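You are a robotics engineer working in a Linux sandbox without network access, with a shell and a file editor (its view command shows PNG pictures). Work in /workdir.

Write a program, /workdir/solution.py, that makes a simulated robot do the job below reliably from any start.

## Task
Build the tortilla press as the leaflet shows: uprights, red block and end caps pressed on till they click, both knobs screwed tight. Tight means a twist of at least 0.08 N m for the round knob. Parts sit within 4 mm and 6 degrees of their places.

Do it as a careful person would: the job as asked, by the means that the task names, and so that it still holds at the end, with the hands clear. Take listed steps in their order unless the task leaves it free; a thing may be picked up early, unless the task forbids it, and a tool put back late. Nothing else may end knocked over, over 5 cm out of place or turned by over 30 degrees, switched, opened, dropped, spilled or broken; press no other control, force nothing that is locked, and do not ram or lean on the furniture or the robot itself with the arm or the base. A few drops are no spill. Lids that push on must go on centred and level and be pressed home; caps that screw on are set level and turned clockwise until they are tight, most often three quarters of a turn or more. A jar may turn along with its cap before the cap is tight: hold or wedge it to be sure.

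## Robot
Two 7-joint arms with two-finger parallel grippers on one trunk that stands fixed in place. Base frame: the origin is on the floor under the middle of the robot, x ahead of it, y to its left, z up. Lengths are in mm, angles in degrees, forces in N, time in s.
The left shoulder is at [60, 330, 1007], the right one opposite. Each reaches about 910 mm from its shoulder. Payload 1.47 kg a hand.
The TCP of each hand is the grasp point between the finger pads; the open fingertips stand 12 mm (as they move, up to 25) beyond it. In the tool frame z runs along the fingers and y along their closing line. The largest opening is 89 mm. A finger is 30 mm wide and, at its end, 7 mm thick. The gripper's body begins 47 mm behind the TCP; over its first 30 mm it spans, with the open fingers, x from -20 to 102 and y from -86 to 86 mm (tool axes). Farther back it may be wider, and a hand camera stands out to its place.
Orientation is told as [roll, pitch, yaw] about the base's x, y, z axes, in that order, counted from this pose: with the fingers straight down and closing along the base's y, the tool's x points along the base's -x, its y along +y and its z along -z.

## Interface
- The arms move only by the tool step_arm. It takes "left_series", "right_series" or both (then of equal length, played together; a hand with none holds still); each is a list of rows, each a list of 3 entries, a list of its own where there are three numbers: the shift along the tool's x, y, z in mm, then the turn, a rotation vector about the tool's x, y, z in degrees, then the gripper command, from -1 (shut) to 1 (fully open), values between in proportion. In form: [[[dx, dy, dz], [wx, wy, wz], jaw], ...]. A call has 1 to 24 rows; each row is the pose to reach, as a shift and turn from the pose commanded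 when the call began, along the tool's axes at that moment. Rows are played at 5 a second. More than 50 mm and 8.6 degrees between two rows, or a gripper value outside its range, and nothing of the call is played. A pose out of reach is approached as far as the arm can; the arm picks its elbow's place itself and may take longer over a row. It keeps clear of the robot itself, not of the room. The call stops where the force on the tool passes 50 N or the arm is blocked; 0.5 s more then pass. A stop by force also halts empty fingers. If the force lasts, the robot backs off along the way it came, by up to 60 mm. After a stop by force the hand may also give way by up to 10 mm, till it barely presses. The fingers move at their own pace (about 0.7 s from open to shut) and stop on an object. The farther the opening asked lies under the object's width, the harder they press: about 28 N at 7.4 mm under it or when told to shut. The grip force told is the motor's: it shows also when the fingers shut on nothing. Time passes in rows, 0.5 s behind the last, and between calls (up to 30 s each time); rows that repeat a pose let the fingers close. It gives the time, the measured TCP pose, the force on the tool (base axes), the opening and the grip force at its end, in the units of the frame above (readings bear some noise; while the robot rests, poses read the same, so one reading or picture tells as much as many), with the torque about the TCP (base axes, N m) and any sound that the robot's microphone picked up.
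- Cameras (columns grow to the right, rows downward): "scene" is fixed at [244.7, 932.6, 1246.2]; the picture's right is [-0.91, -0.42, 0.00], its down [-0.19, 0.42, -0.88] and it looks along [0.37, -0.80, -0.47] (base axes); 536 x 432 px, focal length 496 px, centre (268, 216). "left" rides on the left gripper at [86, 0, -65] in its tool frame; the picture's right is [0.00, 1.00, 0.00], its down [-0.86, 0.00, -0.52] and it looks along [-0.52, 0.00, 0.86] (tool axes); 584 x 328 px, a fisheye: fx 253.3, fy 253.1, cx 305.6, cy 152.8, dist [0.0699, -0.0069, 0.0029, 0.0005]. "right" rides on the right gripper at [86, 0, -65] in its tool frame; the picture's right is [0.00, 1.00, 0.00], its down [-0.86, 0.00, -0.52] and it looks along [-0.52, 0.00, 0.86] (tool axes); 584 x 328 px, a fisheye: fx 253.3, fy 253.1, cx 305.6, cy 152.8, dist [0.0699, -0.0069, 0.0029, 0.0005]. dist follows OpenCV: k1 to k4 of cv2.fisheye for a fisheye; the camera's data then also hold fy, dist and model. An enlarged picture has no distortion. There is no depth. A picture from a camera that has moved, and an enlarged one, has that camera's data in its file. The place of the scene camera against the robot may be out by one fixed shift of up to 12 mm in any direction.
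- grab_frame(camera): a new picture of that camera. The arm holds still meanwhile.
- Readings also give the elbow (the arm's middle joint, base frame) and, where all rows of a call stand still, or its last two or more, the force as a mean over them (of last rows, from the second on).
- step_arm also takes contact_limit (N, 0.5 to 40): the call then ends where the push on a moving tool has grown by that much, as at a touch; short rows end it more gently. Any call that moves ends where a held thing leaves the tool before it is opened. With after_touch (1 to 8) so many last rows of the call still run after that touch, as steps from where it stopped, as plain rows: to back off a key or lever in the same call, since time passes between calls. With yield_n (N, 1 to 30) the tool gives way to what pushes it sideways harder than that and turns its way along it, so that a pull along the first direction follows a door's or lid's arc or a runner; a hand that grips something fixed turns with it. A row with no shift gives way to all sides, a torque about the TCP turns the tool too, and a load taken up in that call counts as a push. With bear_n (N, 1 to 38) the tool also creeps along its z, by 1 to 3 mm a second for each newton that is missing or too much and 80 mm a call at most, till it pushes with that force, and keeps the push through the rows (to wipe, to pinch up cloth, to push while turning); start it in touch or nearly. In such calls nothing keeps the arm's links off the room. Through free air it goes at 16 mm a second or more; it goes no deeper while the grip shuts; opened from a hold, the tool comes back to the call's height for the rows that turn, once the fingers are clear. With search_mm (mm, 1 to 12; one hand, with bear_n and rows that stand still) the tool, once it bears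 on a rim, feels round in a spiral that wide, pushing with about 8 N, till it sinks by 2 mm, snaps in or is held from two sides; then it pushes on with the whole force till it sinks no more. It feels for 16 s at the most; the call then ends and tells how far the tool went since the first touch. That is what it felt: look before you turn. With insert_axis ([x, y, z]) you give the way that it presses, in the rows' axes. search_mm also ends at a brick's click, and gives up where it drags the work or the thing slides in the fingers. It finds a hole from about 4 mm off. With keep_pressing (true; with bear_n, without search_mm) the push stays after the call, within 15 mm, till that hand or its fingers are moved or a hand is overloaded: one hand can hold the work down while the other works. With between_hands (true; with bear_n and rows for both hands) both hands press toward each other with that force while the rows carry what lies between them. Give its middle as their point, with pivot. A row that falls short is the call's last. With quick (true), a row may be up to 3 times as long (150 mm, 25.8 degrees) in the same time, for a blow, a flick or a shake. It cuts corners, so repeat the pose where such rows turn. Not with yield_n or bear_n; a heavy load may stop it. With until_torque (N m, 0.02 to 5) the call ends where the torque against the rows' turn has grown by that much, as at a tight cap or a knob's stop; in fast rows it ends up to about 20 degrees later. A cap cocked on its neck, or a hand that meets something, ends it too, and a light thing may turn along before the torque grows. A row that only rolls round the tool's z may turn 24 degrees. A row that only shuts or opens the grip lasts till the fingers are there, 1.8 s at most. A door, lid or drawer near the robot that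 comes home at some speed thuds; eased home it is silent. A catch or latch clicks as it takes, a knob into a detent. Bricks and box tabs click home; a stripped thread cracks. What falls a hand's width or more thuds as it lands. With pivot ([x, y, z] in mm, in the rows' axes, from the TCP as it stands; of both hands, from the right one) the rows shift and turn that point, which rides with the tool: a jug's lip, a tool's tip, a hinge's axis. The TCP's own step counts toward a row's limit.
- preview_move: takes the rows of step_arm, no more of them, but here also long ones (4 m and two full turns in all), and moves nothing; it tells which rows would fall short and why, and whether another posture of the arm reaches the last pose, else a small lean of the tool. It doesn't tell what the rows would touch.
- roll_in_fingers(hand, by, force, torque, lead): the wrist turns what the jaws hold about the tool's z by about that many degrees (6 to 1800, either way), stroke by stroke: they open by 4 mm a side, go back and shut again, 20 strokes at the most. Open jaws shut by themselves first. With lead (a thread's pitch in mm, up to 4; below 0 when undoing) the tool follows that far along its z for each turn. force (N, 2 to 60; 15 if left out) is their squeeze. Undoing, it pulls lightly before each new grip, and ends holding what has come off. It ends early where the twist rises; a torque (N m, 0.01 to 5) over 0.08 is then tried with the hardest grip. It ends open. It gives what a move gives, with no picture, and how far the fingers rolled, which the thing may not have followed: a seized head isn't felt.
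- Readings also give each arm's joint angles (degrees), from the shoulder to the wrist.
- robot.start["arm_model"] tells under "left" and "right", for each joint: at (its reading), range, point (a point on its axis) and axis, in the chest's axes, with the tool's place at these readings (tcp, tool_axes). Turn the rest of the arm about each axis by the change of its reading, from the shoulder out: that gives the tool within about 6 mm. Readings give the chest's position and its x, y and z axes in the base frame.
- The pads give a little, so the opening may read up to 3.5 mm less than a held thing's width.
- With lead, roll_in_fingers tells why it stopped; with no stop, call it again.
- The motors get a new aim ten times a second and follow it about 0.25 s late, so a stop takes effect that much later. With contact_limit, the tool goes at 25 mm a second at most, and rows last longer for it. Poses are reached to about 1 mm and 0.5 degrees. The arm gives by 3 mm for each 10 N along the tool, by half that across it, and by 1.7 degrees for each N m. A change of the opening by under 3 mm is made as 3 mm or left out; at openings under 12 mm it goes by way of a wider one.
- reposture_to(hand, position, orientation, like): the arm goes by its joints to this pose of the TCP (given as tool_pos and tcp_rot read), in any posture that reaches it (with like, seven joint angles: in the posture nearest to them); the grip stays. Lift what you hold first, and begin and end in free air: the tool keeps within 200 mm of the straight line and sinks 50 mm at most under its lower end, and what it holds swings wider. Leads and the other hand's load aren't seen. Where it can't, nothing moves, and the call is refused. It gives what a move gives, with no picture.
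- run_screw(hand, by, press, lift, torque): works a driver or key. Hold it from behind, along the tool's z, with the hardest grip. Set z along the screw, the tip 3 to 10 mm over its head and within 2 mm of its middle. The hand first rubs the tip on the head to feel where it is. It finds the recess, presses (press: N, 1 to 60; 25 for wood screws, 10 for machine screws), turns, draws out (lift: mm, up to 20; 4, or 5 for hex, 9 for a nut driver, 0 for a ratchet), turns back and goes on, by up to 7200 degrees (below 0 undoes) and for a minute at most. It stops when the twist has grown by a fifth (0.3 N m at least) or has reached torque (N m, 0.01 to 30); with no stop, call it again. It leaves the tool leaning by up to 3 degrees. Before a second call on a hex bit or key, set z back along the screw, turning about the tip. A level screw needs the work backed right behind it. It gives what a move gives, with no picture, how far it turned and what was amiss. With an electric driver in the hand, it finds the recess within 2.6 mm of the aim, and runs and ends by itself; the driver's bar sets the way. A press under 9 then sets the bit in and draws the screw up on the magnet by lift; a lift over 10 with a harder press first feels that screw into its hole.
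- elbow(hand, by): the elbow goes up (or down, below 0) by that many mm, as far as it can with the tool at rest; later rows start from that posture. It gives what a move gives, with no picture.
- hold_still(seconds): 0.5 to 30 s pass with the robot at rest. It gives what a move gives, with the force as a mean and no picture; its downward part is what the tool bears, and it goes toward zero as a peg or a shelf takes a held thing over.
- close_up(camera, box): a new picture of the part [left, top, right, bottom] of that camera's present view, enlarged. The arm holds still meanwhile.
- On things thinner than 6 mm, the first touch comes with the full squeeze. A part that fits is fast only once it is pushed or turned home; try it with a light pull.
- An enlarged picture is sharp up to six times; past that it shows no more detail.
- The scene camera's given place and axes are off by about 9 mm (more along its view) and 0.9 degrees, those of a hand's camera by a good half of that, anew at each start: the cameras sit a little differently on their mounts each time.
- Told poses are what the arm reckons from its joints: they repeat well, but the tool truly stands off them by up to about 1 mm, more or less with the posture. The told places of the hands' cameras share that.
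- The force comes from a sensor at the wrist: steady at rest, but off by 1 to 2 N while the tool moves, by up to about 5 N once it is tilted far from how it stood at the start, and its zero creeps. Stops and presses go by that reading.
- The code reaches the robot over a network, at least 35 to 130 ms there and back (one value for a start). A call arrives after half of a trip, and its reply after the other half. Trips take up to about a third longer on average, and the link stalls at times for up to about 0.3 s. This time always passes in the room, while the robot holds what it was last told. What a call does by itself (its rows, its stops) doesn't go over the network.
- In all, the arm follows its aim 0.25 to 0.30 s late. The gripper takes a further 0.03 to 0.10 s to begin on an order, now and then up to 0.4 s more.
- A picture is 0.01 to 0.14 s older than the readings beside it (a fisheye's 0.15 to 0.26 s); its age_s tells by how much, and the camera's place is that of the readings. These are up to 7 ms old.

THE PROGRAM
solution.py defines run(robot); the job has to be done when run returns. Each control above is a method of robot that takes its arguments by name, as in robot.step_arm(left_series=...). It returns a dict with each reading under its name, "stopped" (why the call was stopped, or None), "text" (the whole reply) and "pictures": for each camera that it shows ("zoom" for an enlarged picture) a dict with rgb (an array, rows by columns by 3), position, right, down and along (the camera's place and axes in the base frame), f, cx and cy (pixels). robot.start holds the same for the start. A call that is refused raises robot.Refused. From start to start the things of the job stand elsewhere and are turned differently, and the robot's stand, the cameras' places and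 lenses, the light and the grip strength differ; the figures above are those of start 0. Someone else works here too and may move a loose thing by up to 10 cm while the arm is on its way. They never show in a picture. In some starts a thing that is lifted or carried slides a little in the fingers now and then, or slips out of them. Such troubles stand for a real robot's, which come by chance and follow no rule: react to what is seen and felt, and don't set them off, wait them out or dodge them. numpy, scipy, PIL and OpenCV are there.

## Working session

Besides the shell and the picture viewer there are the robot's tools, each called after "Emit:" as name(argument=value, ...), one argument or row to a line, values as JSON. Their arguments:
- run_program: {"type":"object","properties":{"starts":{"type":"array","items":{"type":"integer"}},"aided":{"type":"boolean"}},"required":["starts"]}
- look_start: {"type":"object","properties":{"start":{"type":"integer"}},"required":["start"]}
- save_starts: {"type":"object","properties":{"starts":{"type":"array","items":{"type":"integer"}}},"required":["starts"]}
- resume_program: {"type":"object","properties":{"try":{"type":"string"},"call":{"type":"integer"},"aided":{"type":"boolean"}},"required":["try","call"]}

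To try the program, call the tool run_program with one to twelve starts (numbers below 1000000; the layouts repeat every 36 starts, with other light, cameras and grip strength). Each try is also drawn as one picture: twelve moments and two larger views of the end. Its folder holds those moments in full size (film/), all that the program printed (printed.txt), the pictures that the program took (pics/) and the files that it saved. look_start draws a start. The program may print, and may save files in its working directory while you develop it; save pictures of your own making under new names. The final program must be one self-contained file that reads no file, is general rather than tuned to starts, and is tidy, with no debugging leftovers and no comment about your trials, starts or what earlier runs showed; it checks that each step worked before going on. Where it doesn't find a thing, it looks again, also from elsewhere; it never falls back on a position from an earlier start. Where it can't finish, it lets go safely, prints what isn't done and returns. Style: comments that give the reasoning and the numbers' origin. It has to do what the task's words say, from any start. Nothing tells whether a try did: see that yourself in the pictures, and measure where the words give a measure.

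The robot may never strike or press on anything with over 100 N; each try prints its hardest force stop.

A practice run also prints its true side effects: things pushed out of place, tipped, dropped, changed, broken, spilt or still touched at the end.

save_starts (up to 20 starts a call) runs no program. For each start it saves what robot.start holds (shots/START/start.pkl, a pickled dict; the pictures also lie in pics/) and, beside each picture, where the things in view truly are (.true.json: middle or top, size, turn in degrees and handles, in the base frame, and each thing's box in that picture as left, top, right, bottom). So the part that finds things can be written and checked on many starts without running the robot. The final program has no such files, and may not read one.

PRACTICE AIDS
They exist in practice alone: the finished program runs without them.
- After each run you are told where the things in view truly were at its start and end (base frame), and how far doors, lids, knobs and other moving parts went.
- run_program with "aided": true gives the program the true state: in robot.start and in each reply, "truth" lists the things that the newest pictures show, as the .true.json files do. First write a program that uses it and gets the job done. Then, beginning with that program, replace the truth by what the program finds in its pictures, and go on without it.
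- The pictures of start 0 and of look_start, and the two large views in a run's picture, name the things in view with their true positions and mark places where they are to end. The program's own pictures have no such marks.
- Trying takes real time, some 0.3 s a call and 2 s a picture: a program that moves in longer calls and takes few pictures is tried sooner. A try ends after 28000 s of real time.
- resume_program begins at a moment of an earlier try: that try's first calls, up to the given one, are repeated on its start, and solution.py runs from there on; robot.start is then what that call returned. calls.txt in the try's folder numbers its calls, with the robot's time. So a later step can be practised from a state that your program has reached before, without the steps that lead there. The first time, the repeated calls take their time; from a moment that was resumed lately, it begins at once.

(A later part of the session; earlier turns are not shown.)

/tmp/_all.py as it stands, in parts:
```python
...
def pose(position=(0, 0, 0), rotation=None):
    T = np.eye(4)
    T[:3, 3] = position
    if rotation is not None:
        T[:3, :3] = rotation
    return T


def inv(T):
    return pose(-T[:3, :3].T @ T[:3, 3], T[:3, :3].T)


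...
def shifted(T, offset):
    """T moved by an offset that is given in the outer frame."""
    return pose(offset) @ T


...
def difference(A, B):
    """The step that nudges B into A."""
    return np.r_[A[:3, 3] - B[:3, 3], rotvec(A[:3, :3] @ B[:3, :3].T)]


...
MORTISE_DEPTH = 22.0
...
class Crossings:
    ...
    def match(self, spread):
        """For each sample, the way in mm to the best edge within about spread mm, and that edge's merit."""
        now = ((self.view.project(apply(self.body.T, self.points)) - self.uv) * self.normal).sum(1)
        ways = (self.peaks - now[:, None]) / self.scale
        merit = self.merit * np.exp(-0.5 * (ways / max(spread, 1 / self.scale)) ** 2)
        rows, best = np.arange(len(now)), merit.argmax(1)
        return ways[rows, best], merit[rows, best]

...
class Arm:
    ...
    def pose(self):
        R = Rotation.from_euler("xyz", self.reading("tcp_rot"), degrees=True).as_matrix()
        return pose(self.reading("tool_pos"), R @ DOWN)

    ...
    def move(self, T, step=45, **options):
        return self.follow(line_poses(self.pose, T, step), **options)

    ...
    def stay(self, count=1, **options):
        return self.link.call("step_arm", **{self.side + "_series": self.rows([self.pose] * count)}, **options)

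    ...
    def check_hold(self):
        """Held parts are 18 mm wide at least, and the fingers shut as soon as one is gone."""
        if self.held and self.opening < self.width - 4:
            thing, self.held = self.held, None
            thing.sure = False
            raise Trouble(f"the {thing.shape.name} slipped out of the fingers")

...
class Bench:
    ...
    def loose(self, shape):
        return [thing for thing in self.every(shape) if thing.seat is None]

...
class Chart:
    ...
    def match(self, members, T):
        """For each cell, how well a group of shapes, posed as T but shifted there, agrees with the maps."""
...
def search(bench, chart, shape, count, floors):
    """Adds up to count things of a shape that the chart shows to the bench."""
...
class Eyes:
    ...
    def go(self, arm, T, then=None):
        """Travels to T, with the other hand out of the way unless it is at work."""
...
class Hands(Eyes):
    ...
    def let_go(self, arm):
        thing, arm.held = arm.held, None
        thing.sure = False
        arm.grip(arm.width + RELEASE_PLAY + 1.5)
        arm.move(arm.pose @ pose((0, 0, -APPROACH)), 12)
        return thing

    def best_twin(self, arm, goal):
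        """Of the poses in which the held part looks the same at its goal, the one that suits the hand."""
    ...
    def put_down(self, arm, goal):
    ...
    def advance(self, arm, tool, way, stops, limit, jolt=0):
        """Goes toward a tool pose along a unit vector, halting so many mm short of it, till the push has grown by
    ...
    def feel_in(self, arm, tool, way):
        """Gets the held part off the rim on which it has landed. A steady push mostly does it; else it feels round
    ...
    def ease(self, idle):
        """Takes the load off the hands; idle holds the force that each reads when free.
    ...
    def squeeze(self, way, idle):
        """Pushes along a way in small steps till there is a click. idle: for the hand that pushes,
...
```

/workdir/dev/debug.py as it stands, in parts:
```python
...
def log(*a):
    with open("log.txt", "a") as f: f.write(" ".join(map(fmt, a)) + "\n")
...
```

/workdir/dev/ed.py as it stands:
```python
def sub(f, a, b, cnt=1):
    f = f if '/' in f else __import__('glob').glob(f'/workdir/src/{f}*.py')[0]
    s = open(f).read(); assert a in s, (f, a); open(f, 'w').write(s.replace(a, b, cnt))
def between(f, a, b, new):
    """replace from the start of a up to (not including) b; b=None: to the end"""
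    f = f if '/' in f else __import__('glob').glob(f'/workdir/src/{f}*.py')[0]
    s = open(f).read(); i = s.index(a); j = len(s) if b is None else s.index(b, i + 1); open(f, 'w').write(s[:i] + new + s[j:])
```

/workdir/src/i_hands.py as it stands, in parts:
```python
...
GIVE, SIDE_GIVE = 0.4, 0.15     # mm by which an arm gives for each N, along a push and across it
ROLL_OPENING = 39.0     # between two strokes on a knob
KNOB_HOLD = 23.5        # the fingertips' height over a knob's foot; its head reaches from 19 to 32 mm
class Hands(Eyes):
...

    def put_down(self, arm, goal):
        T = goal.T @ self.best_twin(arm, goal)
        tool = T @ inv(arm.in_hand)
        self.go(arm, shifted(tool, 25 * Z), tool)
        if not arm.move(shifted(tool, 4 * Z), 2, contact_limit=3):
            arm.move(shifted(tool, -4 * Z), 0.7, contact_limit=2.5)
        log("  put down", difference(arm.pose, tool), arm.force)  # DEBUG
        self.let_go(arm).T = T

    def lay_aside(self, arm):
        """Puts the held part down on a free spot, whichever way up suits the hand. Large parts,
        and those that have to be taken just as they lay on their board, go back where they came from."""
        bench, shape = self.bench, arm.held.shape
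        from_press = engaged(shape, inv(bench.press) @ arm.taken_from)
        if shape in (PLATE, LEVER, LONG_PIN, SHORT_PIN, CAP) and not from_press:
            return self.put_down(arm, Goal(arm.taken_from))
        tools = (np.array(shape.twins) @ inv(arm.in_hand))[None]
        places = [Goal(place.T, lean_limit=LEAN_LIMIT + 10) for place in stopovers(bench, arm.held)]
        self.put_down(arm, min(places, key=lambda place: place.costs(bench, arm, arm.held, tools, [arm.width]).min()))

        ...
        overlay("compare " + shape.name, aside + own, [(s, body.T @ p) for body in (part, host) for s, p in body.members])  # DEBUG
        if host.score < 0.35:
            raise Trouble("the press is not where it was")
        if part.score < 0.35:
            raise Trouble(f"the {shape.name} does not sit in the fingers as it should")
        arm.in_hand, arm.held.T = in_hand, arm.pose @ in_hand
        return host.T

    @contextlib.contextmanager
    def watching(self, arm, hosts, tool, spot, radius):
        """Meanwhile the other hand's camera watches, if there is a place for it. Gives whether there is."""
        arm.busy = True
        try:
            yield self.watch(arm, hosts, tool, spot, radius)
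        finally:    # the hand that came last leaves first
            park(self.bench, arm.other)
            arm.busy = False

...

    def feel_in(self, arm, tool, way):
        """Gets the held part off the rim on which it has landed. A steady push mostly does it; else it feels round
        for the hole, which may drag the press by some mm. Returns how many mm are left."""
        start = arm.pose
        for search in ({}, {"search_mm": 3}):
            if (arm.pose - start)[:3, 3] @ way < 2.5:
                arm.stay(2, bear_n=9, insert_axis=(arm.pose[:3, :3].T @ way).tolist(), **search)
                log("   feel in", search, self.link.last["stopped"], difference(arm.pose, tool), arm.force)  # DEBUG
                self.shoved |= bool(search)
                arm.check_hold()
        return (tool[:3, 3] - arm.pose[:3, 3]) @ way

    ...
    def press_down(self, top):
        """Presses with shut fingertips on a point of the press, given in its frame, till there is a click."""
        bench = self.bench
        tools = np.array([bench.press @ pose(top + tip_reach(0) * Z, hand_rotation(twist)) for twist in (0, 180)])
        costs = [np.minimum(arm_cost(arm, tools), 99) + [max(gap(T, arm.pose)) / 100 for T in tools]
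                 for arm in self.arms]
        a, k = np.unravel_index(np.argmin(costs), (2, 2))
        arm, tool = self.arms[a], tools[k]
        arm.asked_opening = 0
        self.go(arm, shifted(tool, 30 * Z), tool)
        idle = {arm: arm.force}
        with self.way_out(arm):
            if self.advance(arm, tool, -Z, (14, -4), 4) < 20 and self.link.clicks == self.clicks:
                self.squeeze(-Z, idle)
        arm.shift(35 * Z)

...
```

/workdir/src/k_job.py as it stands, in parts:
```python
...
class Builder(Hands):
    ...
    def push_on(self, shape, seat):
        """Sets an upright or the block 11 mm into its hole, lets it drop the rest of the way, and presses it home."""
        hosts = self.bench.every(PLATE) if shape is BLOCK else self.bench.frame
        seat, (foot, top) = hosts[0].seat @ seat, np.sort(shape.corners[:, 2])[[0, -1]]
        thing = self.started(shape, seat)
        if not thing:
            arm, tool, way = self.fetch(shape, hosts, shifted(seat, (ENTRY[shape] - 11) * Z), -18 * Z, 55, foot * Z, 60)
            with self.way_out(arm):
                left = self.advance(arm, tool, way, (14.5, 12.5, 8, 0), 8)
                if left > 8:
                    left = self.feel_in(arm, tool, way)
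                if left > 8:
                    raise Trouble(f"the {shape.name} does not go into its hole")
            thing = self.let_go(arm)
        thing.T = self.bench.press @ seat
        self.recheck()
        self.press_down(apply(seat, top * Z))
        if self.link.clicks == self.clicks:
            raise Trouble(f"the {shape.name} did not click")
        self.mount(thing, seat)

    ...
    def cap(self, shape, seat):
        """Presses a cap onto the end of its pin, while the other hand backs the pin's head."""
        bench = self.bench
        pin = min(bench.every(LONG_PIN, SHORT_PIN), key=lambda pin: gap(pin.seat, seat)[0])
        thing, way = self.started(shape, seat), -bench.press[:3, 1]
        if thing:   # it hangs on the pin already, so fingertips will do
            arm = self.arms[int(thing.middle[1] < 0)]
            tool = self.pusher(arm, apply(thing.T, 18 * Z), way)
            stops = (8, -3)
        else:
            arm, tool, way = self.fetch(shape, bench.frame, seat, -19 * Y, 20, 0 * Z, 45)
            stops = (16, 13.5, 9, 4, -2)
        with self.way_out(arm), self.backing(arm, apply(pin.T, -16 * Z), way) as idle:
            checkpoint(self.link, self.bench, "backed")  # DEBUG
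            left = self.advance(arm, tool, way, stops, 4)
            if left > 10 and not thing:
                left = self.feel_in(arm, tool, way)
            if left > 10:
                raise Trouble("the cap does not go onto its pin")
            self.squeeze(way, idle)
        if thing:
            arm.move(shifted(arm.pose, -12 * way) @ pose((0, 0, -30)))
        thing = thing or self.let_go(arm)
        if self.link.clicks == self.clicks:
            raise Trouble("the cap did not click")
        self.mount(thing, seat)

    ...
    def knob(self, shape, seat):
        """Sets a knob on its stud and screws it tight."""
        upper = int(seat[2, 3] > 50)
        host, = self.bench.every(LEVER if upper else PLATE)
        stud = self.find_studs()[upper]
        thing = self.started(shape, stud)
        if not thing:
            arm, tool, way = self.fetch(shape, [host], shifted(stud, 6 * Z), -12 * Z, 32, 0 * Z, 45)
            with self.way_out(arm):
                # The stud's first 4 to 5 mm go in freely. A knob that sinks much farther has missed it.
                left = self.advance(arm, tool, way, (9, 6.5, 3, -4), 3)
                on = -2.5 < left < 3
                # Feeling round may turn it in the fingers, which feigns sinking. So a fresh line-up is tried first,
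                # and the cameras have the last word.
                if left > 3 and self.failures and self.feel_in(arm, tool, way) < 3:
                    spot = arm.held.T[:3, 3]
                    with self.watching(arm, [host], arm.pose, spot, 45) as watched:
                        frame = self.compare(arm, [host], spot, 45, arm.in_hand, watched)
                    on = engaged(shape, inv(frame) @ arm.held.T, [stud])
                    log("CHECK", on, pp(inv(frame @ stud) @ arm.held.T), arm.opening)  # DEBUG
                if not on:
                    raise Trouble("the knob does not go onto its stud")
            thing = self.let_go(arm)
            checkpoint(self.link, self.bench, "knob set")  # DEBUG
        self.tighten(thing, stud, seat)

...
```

```bash
cd /workdir; F=runs/044_start130; a=$(grep -n "checkpoint.*taken post" $F/log.txt | sed -n 2p | cut -d: -f1); b=$(grep -n "checkpoint.*second post" $F/log.txt | cut -d: -f1); sed -n "$((a-4)),${b}p" $F/log.txt | cut -c1-190; python3 - <<'E'
L=[l.split() for l in open('/workdir/runs/043_start130/calls.txt')]
# runs of 1-second step_arm calls = squeezes
k=0
while k<len(L):
    j=k
    while j+1<len(L) and L[j+1][3]=='step_arm' and 0.85<float(L[j+1][1])-float(L[j][1])<1.35: j+=1
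    if j-k>=8: print(L[k][0],L[k][1],'n',j-k,[round(float(L[i+1][1])-float(L[i][1]),1) for i in range(j-7,j+2)])
    k=j+1
E
```

```text
plan post right 4.72 [558.8 -64.1 804.9][-178.3 45.2 152.2] 52.00 True
  flat 0.83 0.82 [0.1 -0.1 -0.3 0.7 0 0]
  pick fit 0.83 [-0.4 -0.3 -0.1 1.2 -0.2 -0.5]
  grip 36.00 36 [0.3 -0.2 0 0 0.3 0.1]
== checkpoint 509 taken post t = 790.90 MB 370 cpu 185 04:39
  watch 1.34 [579.5 -84.1 904.9][180 15 60] [2.5 2.5 0.8 1.3 1.3 1.1]
  slid 0.92 0.92 [1.6 -0.8 2.3 -0.5 0.6 -1.3]
  compare [1.1 -0.2 -0.2 -1.1 -0.9 -0.3] 0.92 host [-0.7 1.7 -0.5 -0.1 0.1 0.4] 0.84
  slid 0.89 0.89 [1.7 -0.9 2.2 -0.5 0.4 -1.5]
  compare [1 -0.2 0 -0.9 -0.6 0.2] 0.90 host [-0.4 2 -0.6 0.1 0.2 0.1] 0.86
   advance 14.50 [0.2 0.5 14.7] [0.2 -0.3 0.2] [-0.1 -0.2 0.5] False
   advance 12.50 [0.6 -0.1 12.1] [0.2 -0.2 0.1] [-0.8 0.8 0.3] False
   advance 8 [0.3 -0.2 10.1] [0 -0.4 -0.1] [-2.2 -0.6 5.7] False
   advance 0 [0.1 -0.6 9.9] [-0.1 -0.4 -0.2] [-0.2 0.4 0.4] True
   feel in {} None [0 -0.1 9.3 -0.2 -0.5 -0.4] [-5.4 -3.3 13]
   feel in {'search_mm': 3} stopped in row 2 (right hand): it sank and bears again, or is held from two sides; the commanded pose is now the measured one [-1.6 -0.1 -9.9 -0.1 0.3 -0.7] [0.6 
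  press [-1.3 0.6 -0.6 0 -0.1 0.4] 0.81 1
   advance 14 [-0.3 0.7 13.8] [0.3 -0.1 0.3] [0.1 0.9 0] False
   advance -4 [-0.4 0.3 0.8] [-0.2 0.2 -0.2] [0 0.2 0.5] True
   squeeze [0 0.2 0.5] ([529.4 -169.3 889.7]) 0
   squeeze [0.2 0.4 2.9] ([529.3 -169.1 889.7]) 0
   squeeze [-0.2 -0.1 6.3] ([529.7 -169 889.6]) 0
   squeeze [-0.5 -0.1 8.1] ([529.9 -169.1 889.6]) 0
   squeeze [-0.4 -1 12.1] ([530.1 -169 889.4]) 0
   squeeze [-1.5 -1.1 13.5] ([530.7 -169 889.5]) 0
   squeeze [-1.2 -1 17] ([530.8 -169 889.4]) 0
   squeeze [-1.1 -1.2 19] ([530.4 -168.7 889.4]) 0
   squeeze [-3.4 -2.5 21.7] ([529.9 -169.3 888.6]) 1
   ease ([-0.8 -0.5 13.5])
   ease ([1.7 1.4 7.1])
   ease ([1.6 0.4 5.6])
   ease ([2 0.9 3.8])
   ease ([1.1 2.1 2.5])
   ease ([0.1 0.6 0.9])
== checkpoint 557 the second post t = 862.50 MB 370 cpu 189 04:41
316 525.5 n 18 [1.0, 1.0, 0.9, 1.0, 1.0, 1.0, 1.0, 1.5, 2.1]
378 610.3 n 11 [1.0, 1.0, 1.0, 1.0, 0.9, 1.0, 1.0, 0.8, 3.0]
434 694.1 n 13 [1.0, 1.0, 1.0, 1.0, 0.9, 1.0, 1.0, 0.8, 19.5]
519 833.3 n 16 [1.0, 1.0, 1.0, 0.9, 1.0, 1.0, 1.0, 0.7, 0.3]
733 1131.3 n 16 [0.9, 1.0, 1.0, 1.0, 1.1, 1.0, 0.9, 1.4, 0.8]
890 1345.1 n 19 [1.0, 1.0, 0.9, 1.2, 1.0, 1.2, 1.2, 2.7, 0.1]
964 1441.3 n 18 [0.9, 1.0, 1.0, 1.0, 1.0, 0.9, 1.0, 1.6, 1.0]
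```

```bash
cd /workdir; cat > /tmp/s1.py <<'E'
import glob,re,collections
rows=[]
for f in sorted(glob.glob('/workdir/runs/0[34]*/log.txt')):
    if int(f.split('/')[3][:3])<35: continue
    L=open(f).read().split('\n'); cur=None
    for k,l in enumerate(L):
        m=re.match(r'== checkpoint \d+ taken (\w+)',l)
        if m: cur=dict(f=f.split('/')[3],part=m[1],adv=[],feel=[],touch=[],sq=[],hz=[],tr=[]) if m[1] in('cheek','post','block') else None; cur and rows.append(cur); continue
        if not cur: continue
        if l.startswith('== checkpoint'): cur=None; continue
        m=re.match(r'\s+advance (\S+) \[(\S+) (\S+) (\S+)\].* (True|False)',l)
        if m:
            if m[1] in('14','-4'):
                if m[1]=='14': cur['touch'].append(0)
                cur['touch'][-1]=float(m[4])
            else: cur['adv'].append(float(m[4]))
        m=re.match(r'\s+feel in (\{.*?\}).*?\[(\S+) (\S+) (\S+) ',l)
        if m: cur['feel'].append((len(m[1])>2,float(m[4])))
        m=re.match(r'\s+squeeze \[(\S+) (\S+) (\S+)\] \(\[(\S+) (\S+) (\S+)\]',l)
        if m: cur['sq'].append((float(m[3]),float(m[6])))
        m=re.search(r'compare .* host \[(\S+) (\S+) (\S+)',l)
        if m: cur['hz'].append(float(m[3]))
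        if l.startswith('TROUBLE'): cur['tr'].append(l[8:])
import numpy as np
for part in('cheek','post','block'):
    R=[r for r in rows if r['part']==part and r['adv']]
    print(part,len(R),'left',sorted(collections.Counter(int(round(r['adv'][-1])) for r in R).items()))
    print('   touch',sorted(collections.Counter(int(round(r['touch'][0])) for r in R if r['touch']).items()))
    print('   host z',np.percentile([r['hz'][-1] for r in R],[0,5,50,95,100]), 'click N',np.percentile([max(s[0] for s in r['sq']) for r in R if r['sq']],[0,5,50,95,100]))
for r in rows:
    if r['adv'] and (r['adv'][-1]>2 or (r['touch'] and r['touch'][0]>4) or r['tr']):
        print(r['f'],r['part'],'left',r['adv'][-1],'hz',r['hz'][-1],'feel',r['feel'],'touch',r['touch'],'max',max([s[0] for s in r['sq']],default=0),'dz',r['sq'] and round(r['sq'][0][1]-r['sq'][-1][1],1),r['tr'])
E
python3 /tmp/s1.py
```

```text
cheek 92 left [(-3, 2), (-2, 5), (-1, 7), (0, 45), (1, 8), (8, 2), (9, 7), (10, 15), (11, 1)]
   touch [(0, 11), (1, 66), (2, 14), (3, 1)]
   host z [-1.5   -0.89   0.05   1.245  2.6  ] click N [ 7.1    8.975 15.75  21.145 23.2  ]
post 92 left [(-3, 5), (-2, 5), (-1, 8), (0, 38), (1, 9), (6, 1), (7, 1), (8, 2), (9, 11), (10, 12)]
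   touch [(-1, 3), (0, 18), (1, 56), (2, 12), (3, 2), (18, 1)]
   host z [-2.6   -1.245  0.     1.59   4.5  ] click N [ 6.8   7.9  14.1  21.15 42.3 ]
block 46 left [(-1, 3), (0, 30), (1, 5), (7, 1), (8, 4), (9, 2), (10, 1)]
   touch [(-1, 2), (0, 28), (1, 12), (2, 4)]
   host z [-3.    -2.675 -1.2    0.3    0.9  ] click N [ 9.5   10.725 16.5   23.2   23.6  ]
035_start1 cheek left 9.7 hz 0.4 feel [(False, 9.7), (True, -9.6)] touch [1.5] max 14.8 dz 1.2 []
035_start1 post left 9.3 hz 0.5 feel [(False, 2.3)] touch [1.1] max 10.5 dz 1.0 []
035_start18 cheek left 9.8 hz -0.7 feel [(False, 9.7), (True, -10.3)] touch [0.9] max 17.8 dz 1.4 []
035_start2 post left 9.9 hz -0.1 feel [(False, 3.5)] touch [0.2] max 11.6 dz 1.2 []
035_start23 cheek left 9.6 hz 0.0 feel [(False, 2.6)] touch [0.9] max 15.2 dz 1.3 []
035_start23 post left 9.2 hz -0.1 feel [(False, 1.9)] touch [0.7] max 18.8 dz 0.8 []
035_start3 cheek left 8.3 hz 1.2 feel [(False, 0.9)] touch [1.1] max 14.8 dz 1.5 []
035_start5 cheek left 9.1 hz 1.3 feel [(False, 1.4)] touch [1.5] max 16.2 dz 1.2 []
035_start6 block left 8.5 hz -1.1 feel [(False, 0.6)] touch [0.5] max 11.8 dz 1.1 []
035_start7 cheek left 10.2 hz 1.0 feel [(False, 10.1), (True, -0.4)] touch [1.1] max 20.2 dz 1.0 []
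035_start7 cheek left 10.3 hz 0.5 feel [(False, 2.6)] touch [1.2] max 13.1 dz 1.1 []
035_start7 post left 9.1 hz 0.1 feel [(False, 1.4)] touch [1.3] max 13.9 dz 1.1 []
036_start16 post left 9.4 hz 0.5 feel [(False, 2.4)] touch [1.5] max 9.3 dz 1.2 []
036_start17 post left 9.1 hz -2.6 feel [(False, 2.9)] touch [-1.4] max 6.8 dz 0.9 []
036_start19 cheek left 9.7 hz -0.3 feel [(False, 5.8)] touch [1.2] max 13.4 dz 1.0 []
036_start19 post left 9.7 hz 0.2 feel [(False, 3.9)] touch [1.5] max 14.1 dz 1.5 []
036_start19 block left 9.1 hz -2.7 feel [(False, 9.5), (True, 0.3)] touch [0.1] max 20.7 dz 0.9 []
036_start20 cheek left -0.1 hz 0.6 feel [] touch [1.5] max 20.6 dz 1.3 ['the second cheek the left hand finds no way to its place']
036_start20 post left 6.4 hz 0.6 feel [] touch [1.0] max 9.4 dz 1.2 []
036_start22 cheek left 8.8 hz 0.7 feel [(False, 2.5)] touch [2.3] max 18.2 dz 1.2 []
036_start22 post left 10.2 hz -1.3 feel [(False, 9.8), (True, -10.0)] touch [1.4] max 15.5 dz 1.3 []
036_start45 post left 10.1 hz 0.6 feel [(False, 1.6)] touch [1.5] max 18.3 dz 1.3 []
036_start51 post left 9.1 hz 0.0 feel [(False, 3.8)] touch [1.2] max 12.4 dz 1.1 []
038_start18 cheek left 8.8 hz -1.2 feel [(False, 1.9)] touch [-0.2] max 14.3 dz 1.1 []
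038_start19 cheek left 11.0 hz 0.3 feel [(False, 10.3), (True, -9.1)] touch [1.5] max 21.5 dz 1.3 []
038_start19 cheek left 9.4 hz -0.1 feel [(False, 4.9)] touch [1.7] max 12.2 dz 1.3 []
038_start19 post left 9.9 hz 0.9 feel [(False, 9.7), (True, -9.5)] touch [1.0] max 17.8 dz 1.2 []
038_start19 block left 8.4 hz -3.0 feel [(False, 4.7)] touch [0.1] max 21.4 dz 1.5 []
038_start2 cheek left 9.9 hz -0.5 feel [(False, 2.5)] touch [0.6] max 8.5 dz 1.2 []
038_start2 post left 9.6 hz -0.3 feel [(False, 5.9)] touch [0.4] max 9.9 dz 1.1 []
038_start20 post left 9.3 hz -0.5 feel [(False, 4.9)] touch [1.1] max 11.4 dz 1.3 []
038_start36 cheek left 9.4 hz 0.1 feel [(False, 0.8)] touch [1.3] max 23.2 dz 1.1 []
038_start40 cheek left 10.1 hz -0.4 feel [(False, 10.0), (True, -5.8)] touch [0.8] max 11.2 dz 1.2 []
038_start6 cheek left 10.1 hz 0.4 feel [(False, 2.3)] touch [1.0] max 9.8 dz 1.4 []
041_start58 post left 9.4 hz 0.4 feel [(False, 1.8)] touch [1.2] max 12.8 dz 1.1 []
041_start58 post left 9.3 hz -0.4 feel [(False, 1.7)] touch [0.6] max 11.1 dz 1.2 []
041_start58 block left 8.1 hz -1.4 feel [(False, 8.0), (True, -2.1)] touch [0.2] max 19.9 dz 1.2 []
041_start62 post left 9.2 hz 0.1 feel [(False, 8.8), (True, -11.0)] touch [1.4] max 18.8 dz 1.2 []
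041_start70 cheek left 10.0 hz 0.7 feel [(False, 3.6)] touch [0.6] max 15.5 dz 1.6 []
042_start106 cheek left 9.6 hz 0.0 feel [(False, 4.5)] touch [0.7] max 11.8 dz 1.2 []
042_start60 cheek left 9.6 hz 0.7 feel [(False, 1.7)] touch [1.9] max 10.8 dz 1.2 []
042_start61 block left 7.0 hz -1.5 feel [] touch [-0.5] max 12.6 dz 1.2 []
042_start62 post left 8.2 hz -0.1 feel [(False, 0.5)] touch [1.1] max 17.7 dz 1.3 []
042_start78 cheek left 9.3 hz -0.1 feel [(False, 2.6)] touch [1.0] max 9.7 dz 1.1 []
042_start78 post left 10.2 hz -0.4 feel [(False, 4.2)] touch [0.6] max 13.0 dz 1.3 []
042_start78 post left 9.3 hz -0.4 feel [(False, 3.1)] touch [0.5] max 21.0 dz 1.3 []
042_start94 post left 9.5 hz -0.4 feel [(False, 9.5), (True, -9.9)] touch [1.4] max 17.6 dz 1.3 []
044_start130 cheek left 9.2 hz -0.4 feel [(False, 1.2)] touch [1.6] max 18.9 dz 1.2 []
044_start130 cheek left 8.2 hz 0.0 feel [(False, 8.1), (True, -6.8)] touch [1.0] max 12.7 dz 1.0 []
044_start130 post left 9.9 hz -0.6 feel [(False, 9.3), (True, -9.9)] touch [0.8] max 21.7 dz 1.1 []
044_start130 block left 8.3 hz -0.7 feel [(False, 8.0), (True, -2.4)] touch [0.1] max 21.3 dz 1.2 []
044_start166 cheek left 10.1 hz -0.1 feel [(False, 2.2)] touch [0.9] max 16.4 dz 0.9 []
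044_start166 post left 7.3 hz 2.8 feel [] touch [18.1, 17.4] max 42.3 dz 7.8 ['the second post the post did not click']
044_start166 block left 10.5 hz 0.3 feel [(False, 10.7), (True, -1.2)] touch [0.1] max 9.5 dz 1.2 []
044_start39 post left 9.5 hz -0.2 feel [(False, 4.0)] touch [0.6] max 21.8 dz 1.1 []
044_start39 block left 9.1 hz -1.3 feel [(False, 9.1), (True, -0.4)] touch [0.6] max 13.7 dz 1.3 []
044_start46 cheek left 9.7 hz 2.2 feel [(False, 2.6)] touch [2.8] max 11.6 dz 1.2 []
044_start52 post left 8.3 hz 1.0 feel [(False, 8.2), (True, -12.9)] touch [-0.2] max 0 dz [] []
044_start52 post left 10.2 hz 0.1 feel [(False, 10.1), (True, -9.2)] touch [0.8] max 14.3 dz 1.0 []
044_start800732 cheek left 9.6 hz 0.8 feel [(False, 2.9)] touch [1.3] max 16.7 dz 0.9 []
044_start800732 post left 9.9 hz 1.7 feel [(False, 10.1), (True, -9.7)] touch [0.7] max 17.7 dz 1.1 []
```

```bash
cd /workdir; cat > /tmp/s2.py <<'E'
import glob,re,collections,numpy as np
rows=[]
for f in sorted(glob.glob('/workdir/runs/0[34]*/log.txt')):
    if int(f.split('/')[3][:3])<35: continue
    cur=None
    for l in open(f):
        if re.match(r'== checkpoint \d+ backed',l): cur=dict(f=f.split('/')[3],adv=[],feel=[],sq=[],tr=[]); rows.append(cur); continue
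        if not cur: continue
        if l.startswith('== checkpoint'): cur=None; continue
        m=re.match(r'\s+advance (\S+) \[(\S+) (\S+) (\S+)\].* (True|False)',l)
        if m and not cur['tr']: cur['adv'].append(-float(m[3]))
        m=re.match(r'\s+feel in (\{.*?\}).*?\[(\S+) (\S+) (\S+) ',l)
        if m: cur['feel'].append((len(m[1])>2,-float(m[2])))
        m=re.match(r'\s+squeeze \[(\S+) .*?\] \(\[(\S+) ',l)
        if m: cur['sq'].append((float(m[1]),float(m[2])))
        if l.startswith('TROUBLE'): cur['tr'].append(l[8:].strip())
R=[r for r in rows if r['adv']]
print(len(R),sorted(collections.Counter(int(round(abs(r['adv'][-1]))) for r in R).items()))
print('click N',np.percentile([max(abs(s[0]) for s in r['sq']) for r in R if r['sq']],[0,5,50,95,100]))
for r in R:
    if abs(r['adv'][-1])>4 or r['tr']: print(r['f'],r['adv'][-1],r['feel'],max([abs(s[0]) for s in r['sq']],default=0),r['sq'] and round(r['sq'][0][1]-r['sq'][-1][1],1),r['tr'])
E
python3 /tmp/s2.py; for s in 39 52 48; do echo == $s; grep -A2 -E "contact_limit': 2.5" runs/044_start$s/calls_log.txt | grep -E "r p=.*o=(2[56]|3[0567]|40)" | grep -E "r=\[[^]]*(5[0-9]|4[5-9])\.[0-9]" | cut -c1-190 | sed 's/step_arm//; s/ q=.*//' | tail -12; done
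```

```text
92 [(0, 2), (1, 44), (2, 39), (3, 5), (4, 1), (13, 1)]
click N [13.2   15.275 23.8   32.345 33.9  ]
035_start23 -13.2 [(False, -9.4)] 21.5 2.3 []
036_start16 -4.1 [] 19.9 0.7 []
== 39
#801 t=1280.7  {'right_series': 1} r p=[571.3, -352.2, 787.2] r=[-58.1, 8.1, -162.7] F=[-0.2, -0.7, 3.0] M=[-0.02, 0.08, 0.06] o=40.0 g=0.0
#802 t=1282.1  {'right_series': 4} r p=[578.0, -382.0, 805.6] r=[-58.1, 8.1, -162.7] F=[0.6, -0.7, 0.8] M=[-0.03, 0.03, 0.07] o=40.3 g=0.0
#834 t=1334.5  {'right_series': 12, 'contact_limit': 2.5} r p=[536.8, -316.8, 789.4] r=[51.8, -0.1, -149.8] F=[0.3, -0.8, -0.4] M=[0.21, 0.13, 0.02] o=26.4 g=28.0
#835 t=1335.5  {'right_series': 1} r p=[537.0, -316.9, 789.6] r=[51.8, 0.0, -149.8] F=[0.1, -0.7, 1.1] M=[0.19, 0.07, 0.04] o=36.5 g=0.1
#836 t=1336.7  {'right_series': 3} r p=[521.9, -292.2, 811.7] r=[51.8, 0.0, -149.8] F=[0.3, -0.7, 0.7] M=[0.15, 0.06, 0.01] o=36.5 g=0.0
#862 t=1383.6  {'right_series': 13, 'contact_limit': 2.5} r p=[537.2, -316.0, 789.8] r=[51.9, -0.1, -150.1] F=[0.3, -1.0, -0.5] M=[0.21, 0.11, 0.03] o=26.1 g=27.8
#863 t=1384.6  {'right_series': 1} r p=[537.5, -315.2, 789.8] r=[51.9, -0.1, -150.1] F=[0.6, -0.8, 0.7] M=[0.17, 0.09, -0.01] o=36.5 g=0.0
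#864 t=1385.8  {'right_series': 3} r p=[522.9, -290.5, 812.2] r=[52.3, 0.3, -149.9] F=[0.4, -0.6, 0.6] M=[0.15, 0.07, -0.01] o=36.5 g=0.0
#890 t=1430.8  {'right_series': 11, 'contact_limit': 2.5} r p=[537.2, -315.3, 786.9] r=[52.1, -0.3, -150.2] F=[0.9, -0.8, 1.5] M=[0.07, 0.27, 0.04] o=26.1 g=28.0
#891 t=1432.0  {'right_series': 1} r p=[537.0, -315.4, 786.8] r=[51.8, 0.1, -150.2] F=[0.3, -0.7, 0.9] M=[0.22, 0.12, 0.01] o=36.5 g=0.0
#892 t=1433.1  {'right_series': 3} r p=[522.4, -291.0, 809.1] r=[51.8, 0.1, -150.1] F=[0.0, -0.9, 0.9] M=[0.21, 0.07, 0.05] o=36.5 g=0.0
== 52
#790 t=1253.7  {'right_series': 11, 'contact_limit': 2.5} r p=[521.2, -351.5, 786.1] r=[-56.9, 0.2, 179.6] F=[-0.4, 0.7, -2.1] M=[0.08, -0.06, -0.04] o=30.0 g=27.9
#791 t=1254.7  {'right_series': 1} r p=[521.3, -350.8, 786.1] r=[-57.0, 0.2, 179.6] F=[-0.6, 0.8, 1.0] M=[0.17, -0.02, -0.04] o=40.5 g=0.0
#792 t=1256.0  {'right_series': 4} r p=[520.9, -381.4, 805.6] r=[-56.9, 0.2, 179.6] F=[-0.2, 0.4, -1.4] M=[0.16, -0.02, -0.04] o=40.5 g=0.1
#822 t=1304.6  {'right_series': 12, 'contact_limit': 2.5} r p=[521.7, -303.3, 788.9] r=[52.3, -0.5, 179.8] F=[0.0, -0.2, 1.1] M=[0.13, 0.13, 0.01] o=26.5 g=27.9
#823 t=1305.6  {'right_series': 1} r p=[521.4, -303.7, 788.9] r=[51.9, -0.3, 179.8] F=[-0.2, -0.1, 0.5] M=[0.14, -0.01, 0.0] o=37.7 g=0.0
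#824 t=1306.9  {'right_series': 3} r p=[521.6, -275.3, 811.2] r=[51.9, -0.2, 179.8] F=[0.0, -0.1, 0.6] M=[0.1, -0.02, 0.0] o=37.7 g=0.0
== 48
#775 t=1234.8  {'right_series': 12, 'contact_limit': 2.5} r p=[510.3, -398.4, 785.6] r=[-57.1, -0.4, -179.7] F=[-0.1, -1.3, -0.1] M=[-0.06, 0.0, -0.03] o=30.0 g=27.7
#777 t=1237.3  {'right_series': 4} r p=[510.7, -428.7, 805.1] r=[-57.1, -0.4, -179.7] F=[0.2, -1.3, 0.9] M=[0.02, 0.03, 0.0] o=40.3 g=0.1
```

```bash
cd /workdir; ls runs/044_start39 | grep -i "lever"; python3 - <<'E'
from PIL import Image
import glob
fs=sorted(glob.glob('/workdir/runs/044_start39/ov_*pick_lever.jpg'))
ims=[Image.open(f) for f in fs[-2:]]
W=Image.new('RGB',(sum(i.width for i in ims),ims[0].height)); x=0
for i in ims: W.paste(i,(x,0)); x+=i.width
W.save('/tmp/sheet.png')
E
```

```text
cp_0931_taken_lever.json
cp_0973_the_lever.json
cp_1425_the_levers_knob.json
cp_1464_setting_plate_and_lever_straight.json
ov_123_inspect_lever.jpg
ov_792_pick_lever.jpg
ov_818_inspect_lever.jpg
ov_826_pick_lever.jpg
ov_846_inspect_lever.jpg
ov_854_pick_lever.jpg
ov_874_inspect_lever.jpg
ov_882_pick_lever.jpg
ov_919_inspect_lever.jpg
ov_927_pick_lever.jpg
ov_938_compare_lever.jpg
ov_943_compare_lever.jpg
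```

View /tmp/sheet.png

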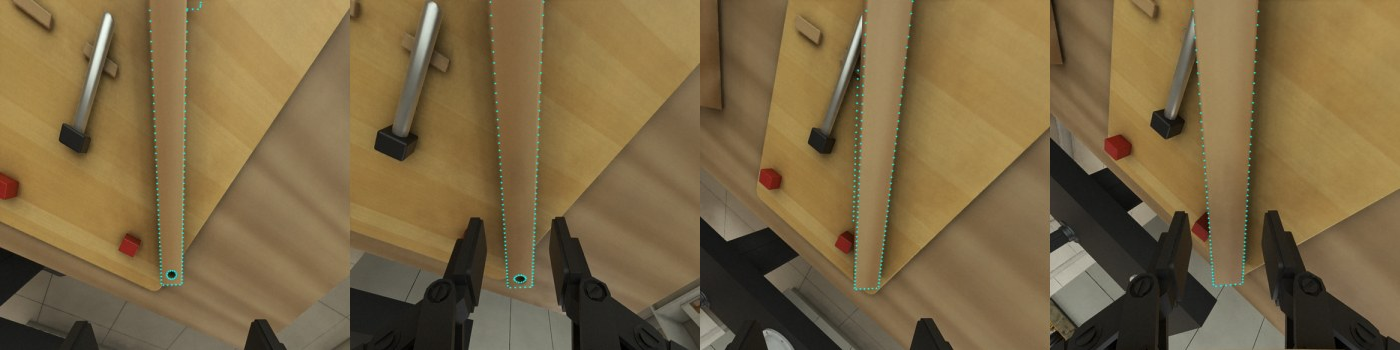

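```bash
cd /workdir; grep -B9 -A9 "cannot get to its place" runs/044_start800732/log.txt | cut -c1-170; echo ==130; grep -B4 -A7 "did not close" runs/044_start130/log.txt | cut -c1-170; echo == 87; grep -B12 -A22 "does not go onto its stud" runs/044_start87/log.txt | cut -c1-150
```

```text
  swing after call 857 z 980.00 979.76 other 326.18 room 79.15
  watch 1.89 [628.8 96.8 1000.4][180 30 75] [2.9 2.5 1.5 1 1.7 2.5]
  paced left after call 861 330.56 8.88 16.26
  slid 0.77 0.77 [-0.5 0 1 1 -0.1 -0.9]
  compare [-3.3 -0.1 0.2 -0.7 0.5 0.4] 0.75 host [2.4 -1.4 -0.2 0.2 0.3 -0.8] 0.76
travel: other arm in the way right
travel: other arm in the way right
unwind right [30.8 24 2.2 87.7 -0.4 68.1 -63.6] True
  paced left after call 867 16.90 13.20 353.78
TROUBLE the lever the right arm cannot get to its place
unwind left [-7.3 -30.1 -14.1 133.7 -7.5 75.6 82.1] False
  swing after call 874 z 1029.40 979.76 other 270.47 room 110.06
  press [1.4 0 0.1 0 0.1 0] 0.79 1
== checkpoint 879 taken lever t = 1361.90 MB 365 cpu 253 04:53
  watch 2.13 [450.8 -1.2 978.2][180 30 135] [2.9 2.5 1.5 1.3 1.7 2.6]
travel: other arm in the way left
travel: other arm in the way left
unwind left [5.6 -32 -24.4 133.3 -12.7 76.9 -102.4] False
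  swing after call 884 z 1027.90 979.77 other -3.81 room -3.81
--
travel: other arm in the way left
travel: other arm in the way left
travel: other arm in the way left
unwind left [53.2 29.2 -14.6 90.2 8.1 61.6 27.3] True
travel: other arm in the way right
travel: other arm in the way right
unwind right [33.9 -18.6 0.1 150.4 -26.3 21.6 -138.6] False
  paced right after call 1146 16.72 7.56 7.56
  swing after call 1147 z 980.00 980.03 other -4.57 room -4.57
TROUBLE the plate's knob the left arm cannot get to its place
  press [1.2 -0.4 0.8 0 0 0] 0.75 1
unwind right [-91.2 -76 69.2 88.1 75.6 110.6 175.3] False
  swing after call 1164 z 987.90 979.76 other 230.49 room 110.01
  press [-0.3 0.2 -0.2 0 0.1 0] 0.77 1
  measure plate 0.68 [-0.2 -0.3 1.7][0.2 0.1 -0.2] 0.72
  measure lever 0.78 [0.2 -0.2 0.2][-2 0 0.5] 0.72
== checkpoint 1169 taken knob t = 1759.20 MB 365 cpu 296 05:05
  watch 1.98 [480.7 -184.6 881.6][-180 30 -105] [2.2 1.6 2.4 2.8 2.7 2.9]
  slid 0.97 0.97 [2.4 -0.2 1.9 0.1 -0.2 0]
==130
== checkpoint 643 the plate t = 971.90 MB 370 cpu 198 04:44
plan long pin right 12.83 [537.5 -369.3 785.2][145.9 -12.7 -168.3] 29.00 True
  pick fit 0.63 [0.3 0.4 0.7 5.4 0.3 -0.3]
  grip 0.00 20 [-0.4 -0.6 0.2 0.4 0.1 0.2]
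TROUBLE the fingers did not close on the long pin
unwind right [-70.9 78.4 78.7 91.1 -38.1 87.7 -175.4] False
  swing after call 661 z 981.10 864.92 other 626.95 room 48.38
unwind right [-25.5 12.8 19.7 123.6 13.4 35.5 117.9] False
  swing after call 669 z 980.90 976.74 other 630.55 room 144.28
search long pin ((0.79 0.73) (0.74 0.27) (0.60 0.38))
inspect long pin 2 0.73 [552.4 -345.4 759.8][-90.7 -73.9 -89.4] (6.59 22.69)
plan long pin right 6.78 [534.5 -352.4 783.8][163.9 -0.2 179.9] 36.00 True
== 87
  compare [0.6 0.8 0.5 -0.3 0.3 -0.1] 0.84 host [-2.4 -0.8 2.6 0.5 -0.2 0.3] 0.71
  slid 0.84 0.84 [0.4 0 -0.5 -0.4 -0.1 0]
  compare [0.3 0.5 0.6 -0.2 0.2 -0.1] 0.85 host [-0.7 0.5 1.7 0.8 -0.3 0.3] 0.73
  slid 0.85 0.85 [0.6 -0.2 -0.5 -0.5 -0.3 0]
  compare [0.3 1 0.6 -0.4 0.4 -0.2] 0.84 host [-1.1 0.3 1.8 0.7 -0.3 0.3] 0.73
unwind right [37.9 -6.3 -2.3 152 -34.2 5.4 -141.1] False
  paced right after call 1078 25.94 12.45 12.45
  swing after call 1079 z 981.00 980.97 other 12.26 room 12.26
   advance 9 [0.2 -0.7 8.3] [-0.2 0 0.2] [-0.1 -0.3 0.3] False
   advance 6.50 [0.4 0.4 7.2] [-0.2 -0.1 0.2] [0 -0.2 0.1] False
   advance 3 [0.4 0.6 4.2] [-0.2 -0.1 0.2] [0 0.3 2] False
   advance -4 [0 0.4 4.1] [-0.1 -0.3 0.2] [0.5 0.2 1] True
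TROUBLE the plate's knob the knob does not go onto its stud
travel: short (74.81 10.10) [-94.7 -72.9 67.1 73.9 78.4 115.8 175.1]
unwind right [-94.7 -72.9 67.1 73.9 78.4 115.8 175.1] False
  swing after call 1093 z 1030.70 980.01 other 182.95 room 114.07
  press [-0.5 0.5 0.6 -0.2 -0.2 0] 0.78 1
  press [0.4 -0.2 -0.2 0.1 0.1 -0.1] 0.76 1
  measure plate 0.74 [0.1 0.4 1.5][0 -0.1 -0.1] 0.73
  measure lever 0.76 [-0.7 0.3 0.3][-2 0 0] 0.73
== checkpoint 1107 taken knob t = 1721.20 MB 378 cpu 306 05:04
  watch 2.11 [516.4 -99.8 880.9][-180 30 -90] [2.9 1.1 2.9 2.8 2.9 2.9]
  slid 0.95 0.95 [-0.6 0.2 0.5 0.1 0.2 0]
  compare [0.4 -0.2 -0.3 0.3 -0.4 0.1] 0.86 host [0.6 0.3 0.2 0.3 0.2 0.1] 0.83
  slid 0.98 0.98 [-0.6 0.2 0.6 0.1 0.2 0]
  compare [0.4 0 -0.1 0.3 -0.1 0.1] 0.91 host [0.8 -0.2 0.6 0.4 -0.4 -0.1] 0.83
   advance 9 [-0.1 0.7 8.4] [0.1 0.3 0.1] [-0.4 0 0.1] False
   advance 6.50 [-0.1 -0.5 7.6] [0.1 0.2 0.1] [-0.2 -0.2 0.1] False
   advance 3 [0.3 0.2 3] [-0.2 0 0.1] [0 -0.2 0.3] False
   advance -4 [0.2 -0.2 1.3] [-0.3 0.1 0.1] [-0.1 -0.1 0.4] True
== checkpoint 1129 knob set t = 1757.60 MB 378 cpu 313 05:05
  stroke left 15 (15 15)
  knob 0.72 [0.3 0.4 4.4 0.1 0.1 0]
   rolled 42.00 None [-0.5 1 0.3]
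   rolled 84.00 None [-0.6 1.1 0.3]
```

```bash
cd /workdir; python3 - <<'E'
import glob,re,numpy as np
P=[];S=[]
for f in glob.glob('/workdir/runs/044*/log.txt'):
    for l in open(f):
        w=l.split()
        if w[:1]==['paced']: P.append((float(w[6]),float(w[5]),float(w[7]),f[18:-8],w[4]))
        if w[:1]==['swing']: S.append((float(w[8]),float(w[10]),float(w[5]),float(w[6]),f[18:-8],w[3]))
print(len(P),sorted(P)[:8]); print(len(S),'other',sorted(S)[:8]); print('room',sorted(S,key=lambda s:s[1])[:8]); print('z',sorted(S,key=lambda s:s[2])[:4])
E
```

```text
98 [(1.37, 7.8, 1.57, 'start52', '945'), (1.75, 61.23, 387.47, 'start48', '720'), (3.33, 7.9, 4.32, 'start48', '946'), (3.49, 285.27, 17.95, 'start87', '728'), (6.2, 6.2, 15.83, 'start800732', '1142'), (7.04, 14.95, 7.38, 'start87', '819'), (7.07, 16.36, 7.07, 'start800732', '891'), (7.17, 22.17, 342.59, 'start46', '859')]
287 other [(-14.93, -14.93, 1028.3, 979.76, 'start800732', '1140'), (-4.57, -4.57, 980.0, 980.03, 'start800732', '1147'), (-3.81, -3.81, 1027.9, 979.77, 'start800732', '884'), (3.85, 3.85, 979.3, 979.08, 'start800732', '896'), (7.8, 7.8, 990.4, 988.98, 'start800732', '984'), (11.02, 11.02, 1033.8, 980.86, 'start166', '1111'), (12.26, 12.26, 981.0, 980.97, 'start87', '1079'), (13.93, 13.93, 991.8, 991.27, 'start48', '954')]
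room [(534.43, -38.09, 980.9, 810.29, 'start87', '1332'), (418.95, -33.05, 979.3, 764.2, 'start800732', '397'), (452.39, -18.03, 956.5, 786.17, 'start87', '603'), (252.21, -15.03, 1030.3, 855.83, 'start87', '956'), (-14.93, -14.93, 1028.3, 979.76, 'start800732', '1140'), (356.39, -12.75, 980.8, 782.44, 'start52', '199'), (591.83, -10.8, 980.7, 781.9, 'start166', '105'), (-4.57, -4.57, 980.0, 980.03, 'start800732', '1147')]
z [(452.39, -18.03, 956.5, 786.17, 'start87', '603'), (513.58, 112.13, 956.6, 956.83, 'start39', '388'), (627.87, 177.36, 976.5, 975.28, 'start800732', '186'), (382.13, 75.08, 978.4, 959.54, 'start166', '794')]
```

```bash
cd /workdir; cp -r src dev/src_044; cat > /tmp/e.py <<'E'
exec(open('/workdir/dev/ed.py').read())
between('i','    def put_down(self, arm, goal):','    def lay_aside','''    def put_down(self, arm, goal):
        T = goal.T @ self.best_twin(arm, goal)
        tool = T @ inv(arm.in_hand)
        self.go(arm, shifted(tool, 25 * Z), tool)
        idle = arm.force
        arm.move(shifted(tool, 4 * Z), 2, contact_limit=3)
        for _ in range(4):  # while the tool moves, the sensor is off by up to 2 N, so only a push that lasts is a touch
            if (arm.force - idle)[2] > 1.5 or not arm.move(shifted(tool, -4 * Z), 0.7, contact_limit=2.5):
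                break
            log("  stop", difference(arm.pose, tool), arm.force - idle)  # DEBUG
        log("  put down", difference(arm.pose, tool), arm.force - idle)  # DEBUG
        self.let_go(arm).T = T

''')
between('i','    def feel_in(self','    @contextlib.contextmanager\n    def way_out','''    def feel_in(self, arm, way, width=3):
        """Gets a part off the rim on which it has landed. A steady push mostly does it; else it feels round
        for the hole, which may drag the press by some mm. Returns by how many mm it sank."""
        start = arm.pose
        for search in ({}, {"search_mm": width}):
            if (arm.pose - start)[:3, 3] @ way < SUNK:
                arm.stay(2, bear_n=9, insert_axis=(arm.pose[:3, :3].T @ way).tolist(), **search)
                log("   feel in", search, self.link.last["stopped"], difference(start, arm.pose), arm.force)  # DEBUG
                self.shoved |= bool(search)
                arm.check_hold()
        return (arm.pose - start)[:3, 3] @ way

''')
sub('i','''ROLL_OPENING = 39.0 ''','''SUNK = 2.5              # a part that has sunk by this much from a rim is in its hole
ROLL_OPENING = 39.0 ''')
sub('i','''            if self.advance(arm, tool, -Z, (14, -4), 4) < 20 and self.link.clicks == self.clicks:
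                self.squeeze(-Z, idle)
''','''            left = self.advance(arm, tool, -Z, (14, -4), 4)
            # A click takes the last 1 to 2 mm. A part that is wedged higher up is rocked free, never forced:
            # as it gave way, the bent arm would shoot after it and strike hard.
            if 5 < left < MORTISE_DEPTH:
                left -= self.feel_in(arm, -Z, 7)
            if left < 5 and self.link.clicks == self.clicks:
                self.squeeze(-Z, idle)
''')
sub('k','''                left = self.advance(arm, tool, way, (14.5, 12.5, 8, 0), 8)
                if left > 8:
                    left = self.feel_in(arm, tool, way)
                if left > 8:
                    raise''','''                # In its hole it goes freely; on the rim it stops 11 mm short, give or take the cameras' 4 mm.
                if self.advance(arm, tool, way, (14.5, 12.5, 8, 0), 8) > 4 and self.feel_in(arm, way) < SUNK:
                    raise''')
sub('k','''                            left = self.feel_in(arm, tool, way)
                            self.ease(idle)''','''                            left -= self.feel_in(arm, way)
                            self.ease(idle)''')
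sub('k','''            left = self.advance(arm, tool, way, stops, 4)
            if left > 10 and not thing:
                left = self.feel_in(arm, tool, way)
            if left > 10:
''','''            # It slides on freely to 2 mm short of its seat; on the pin's rim it stops 12 mm short.
            if self.advance(arm, tool, way, stops, 4) > 7 and (thing or self.feel_in(arm, way) < SUNK):
''')
sub('k','''self.failures and self.feel_in(arm, tool, way) < 3:''','''self.failures and self.feel_in(arm, way) > left - 3:''')
sub('k','''                # In its hole it goes freely;''','''                tool, careless = wedge(self, shape, tool)  # DEBUG
                if careless: log("CARELESS", self.advance(arm, tool, way, (14.5, 12.5, 8, 0), 8)); self.let_go(arm); thing = [t for t in self.bench.loose(shape) if not t.sure][0]  # DEBUG
                # In its hole it goes freely;''')
E
python3 /tmp/e.py; grep -n "def push_on" -A24 src/k_job.py; grep -n "feel_in" src/*.py | cut -c1-140
```

```text
29:    def push_on(self, shape, seat):
30-        """Sets an upright or the block 11 mm into its hole, lets it drop the rest of the way, and presses it home."""
31-        hosts = self.bench.every(PLATE) if shape is BLOCK else self.bench.frame
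32-        seat, (foot, top) = hosts[0].seat @ seat, np.sort(shape.corners[:, 2])[[0, -1]]
33-        thing = self.started(shape, seat)
34-        if not thing:
35-            arm, tool, way = self.fetch(shape, hosts, shifted(seat, (ENTRY[shape] - 11) * Z), -18 * Z, 55, foot * Z, 60)
36-            with self.way_out(arm):
37-                tool, careless = wedge(self, shape, tool)  # DEBUG
38-                if careless: log("CARELESS", self.advance(arm, tool, way, (14.5, 12.5, 8, 0), 8)); self.let_go(arm); thing = [t for t in self.bench.loose(shape) if not t.sure][0]  # DEBUG
39-                # In its hole it goes freely; on the rim it stops 11 mm short, give or take the cameras' 4 mm.
40-                if self.advance(arm, tool, way, (14.5, 12.5, 8, 0), 8) > 4 and self.feel_in(arm, way) < SUNK:
41-                    raise Trouble(f"the {shape.name} does not go into its hole")
42-            thing = self.let_go(arm)
43-        thing.T = self.bench.press @ seat
44-        self.recheck()
45-        self.press_down(apply(seat, top * Z))
46-        if self.link.clicks == self.clicks:
47-            raise Trouble(f"the {shape.name} did not click")
48-        self.mount(thing, seat)
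49-
50-    def lay(self, shape, seat):
51-        """Lays the plate or the lever between its uprights. Caught on one, it turns in the fingers at 3 N."""
52-        thing = self.started(shape, seat)
53-        if not thing:
src/i_hands.py:489:    def feel_in(self, arm, way, width=3):
src/i_hands.py:549:                left -= self.feel_in(arm, -Z, 7)
src/k_job.py:40:                if self.advance(arm, tool, way, (14.5, 12.5, 8, 0), 8) > 4 and self.feel_in(arm, way) < SUNK:
src/k_job.py:121:                            left -= self.feel_in(arm, way)
src/k_job.py:146:            if self.advance(arm, tool, way, stops, 4) > 7 and (thing or self.feel_in(arm, way) < SUNK):
src/k_job.py:182:                if left > 3 and self.failures and self.feel_in(arm, way) > left - 3:
```

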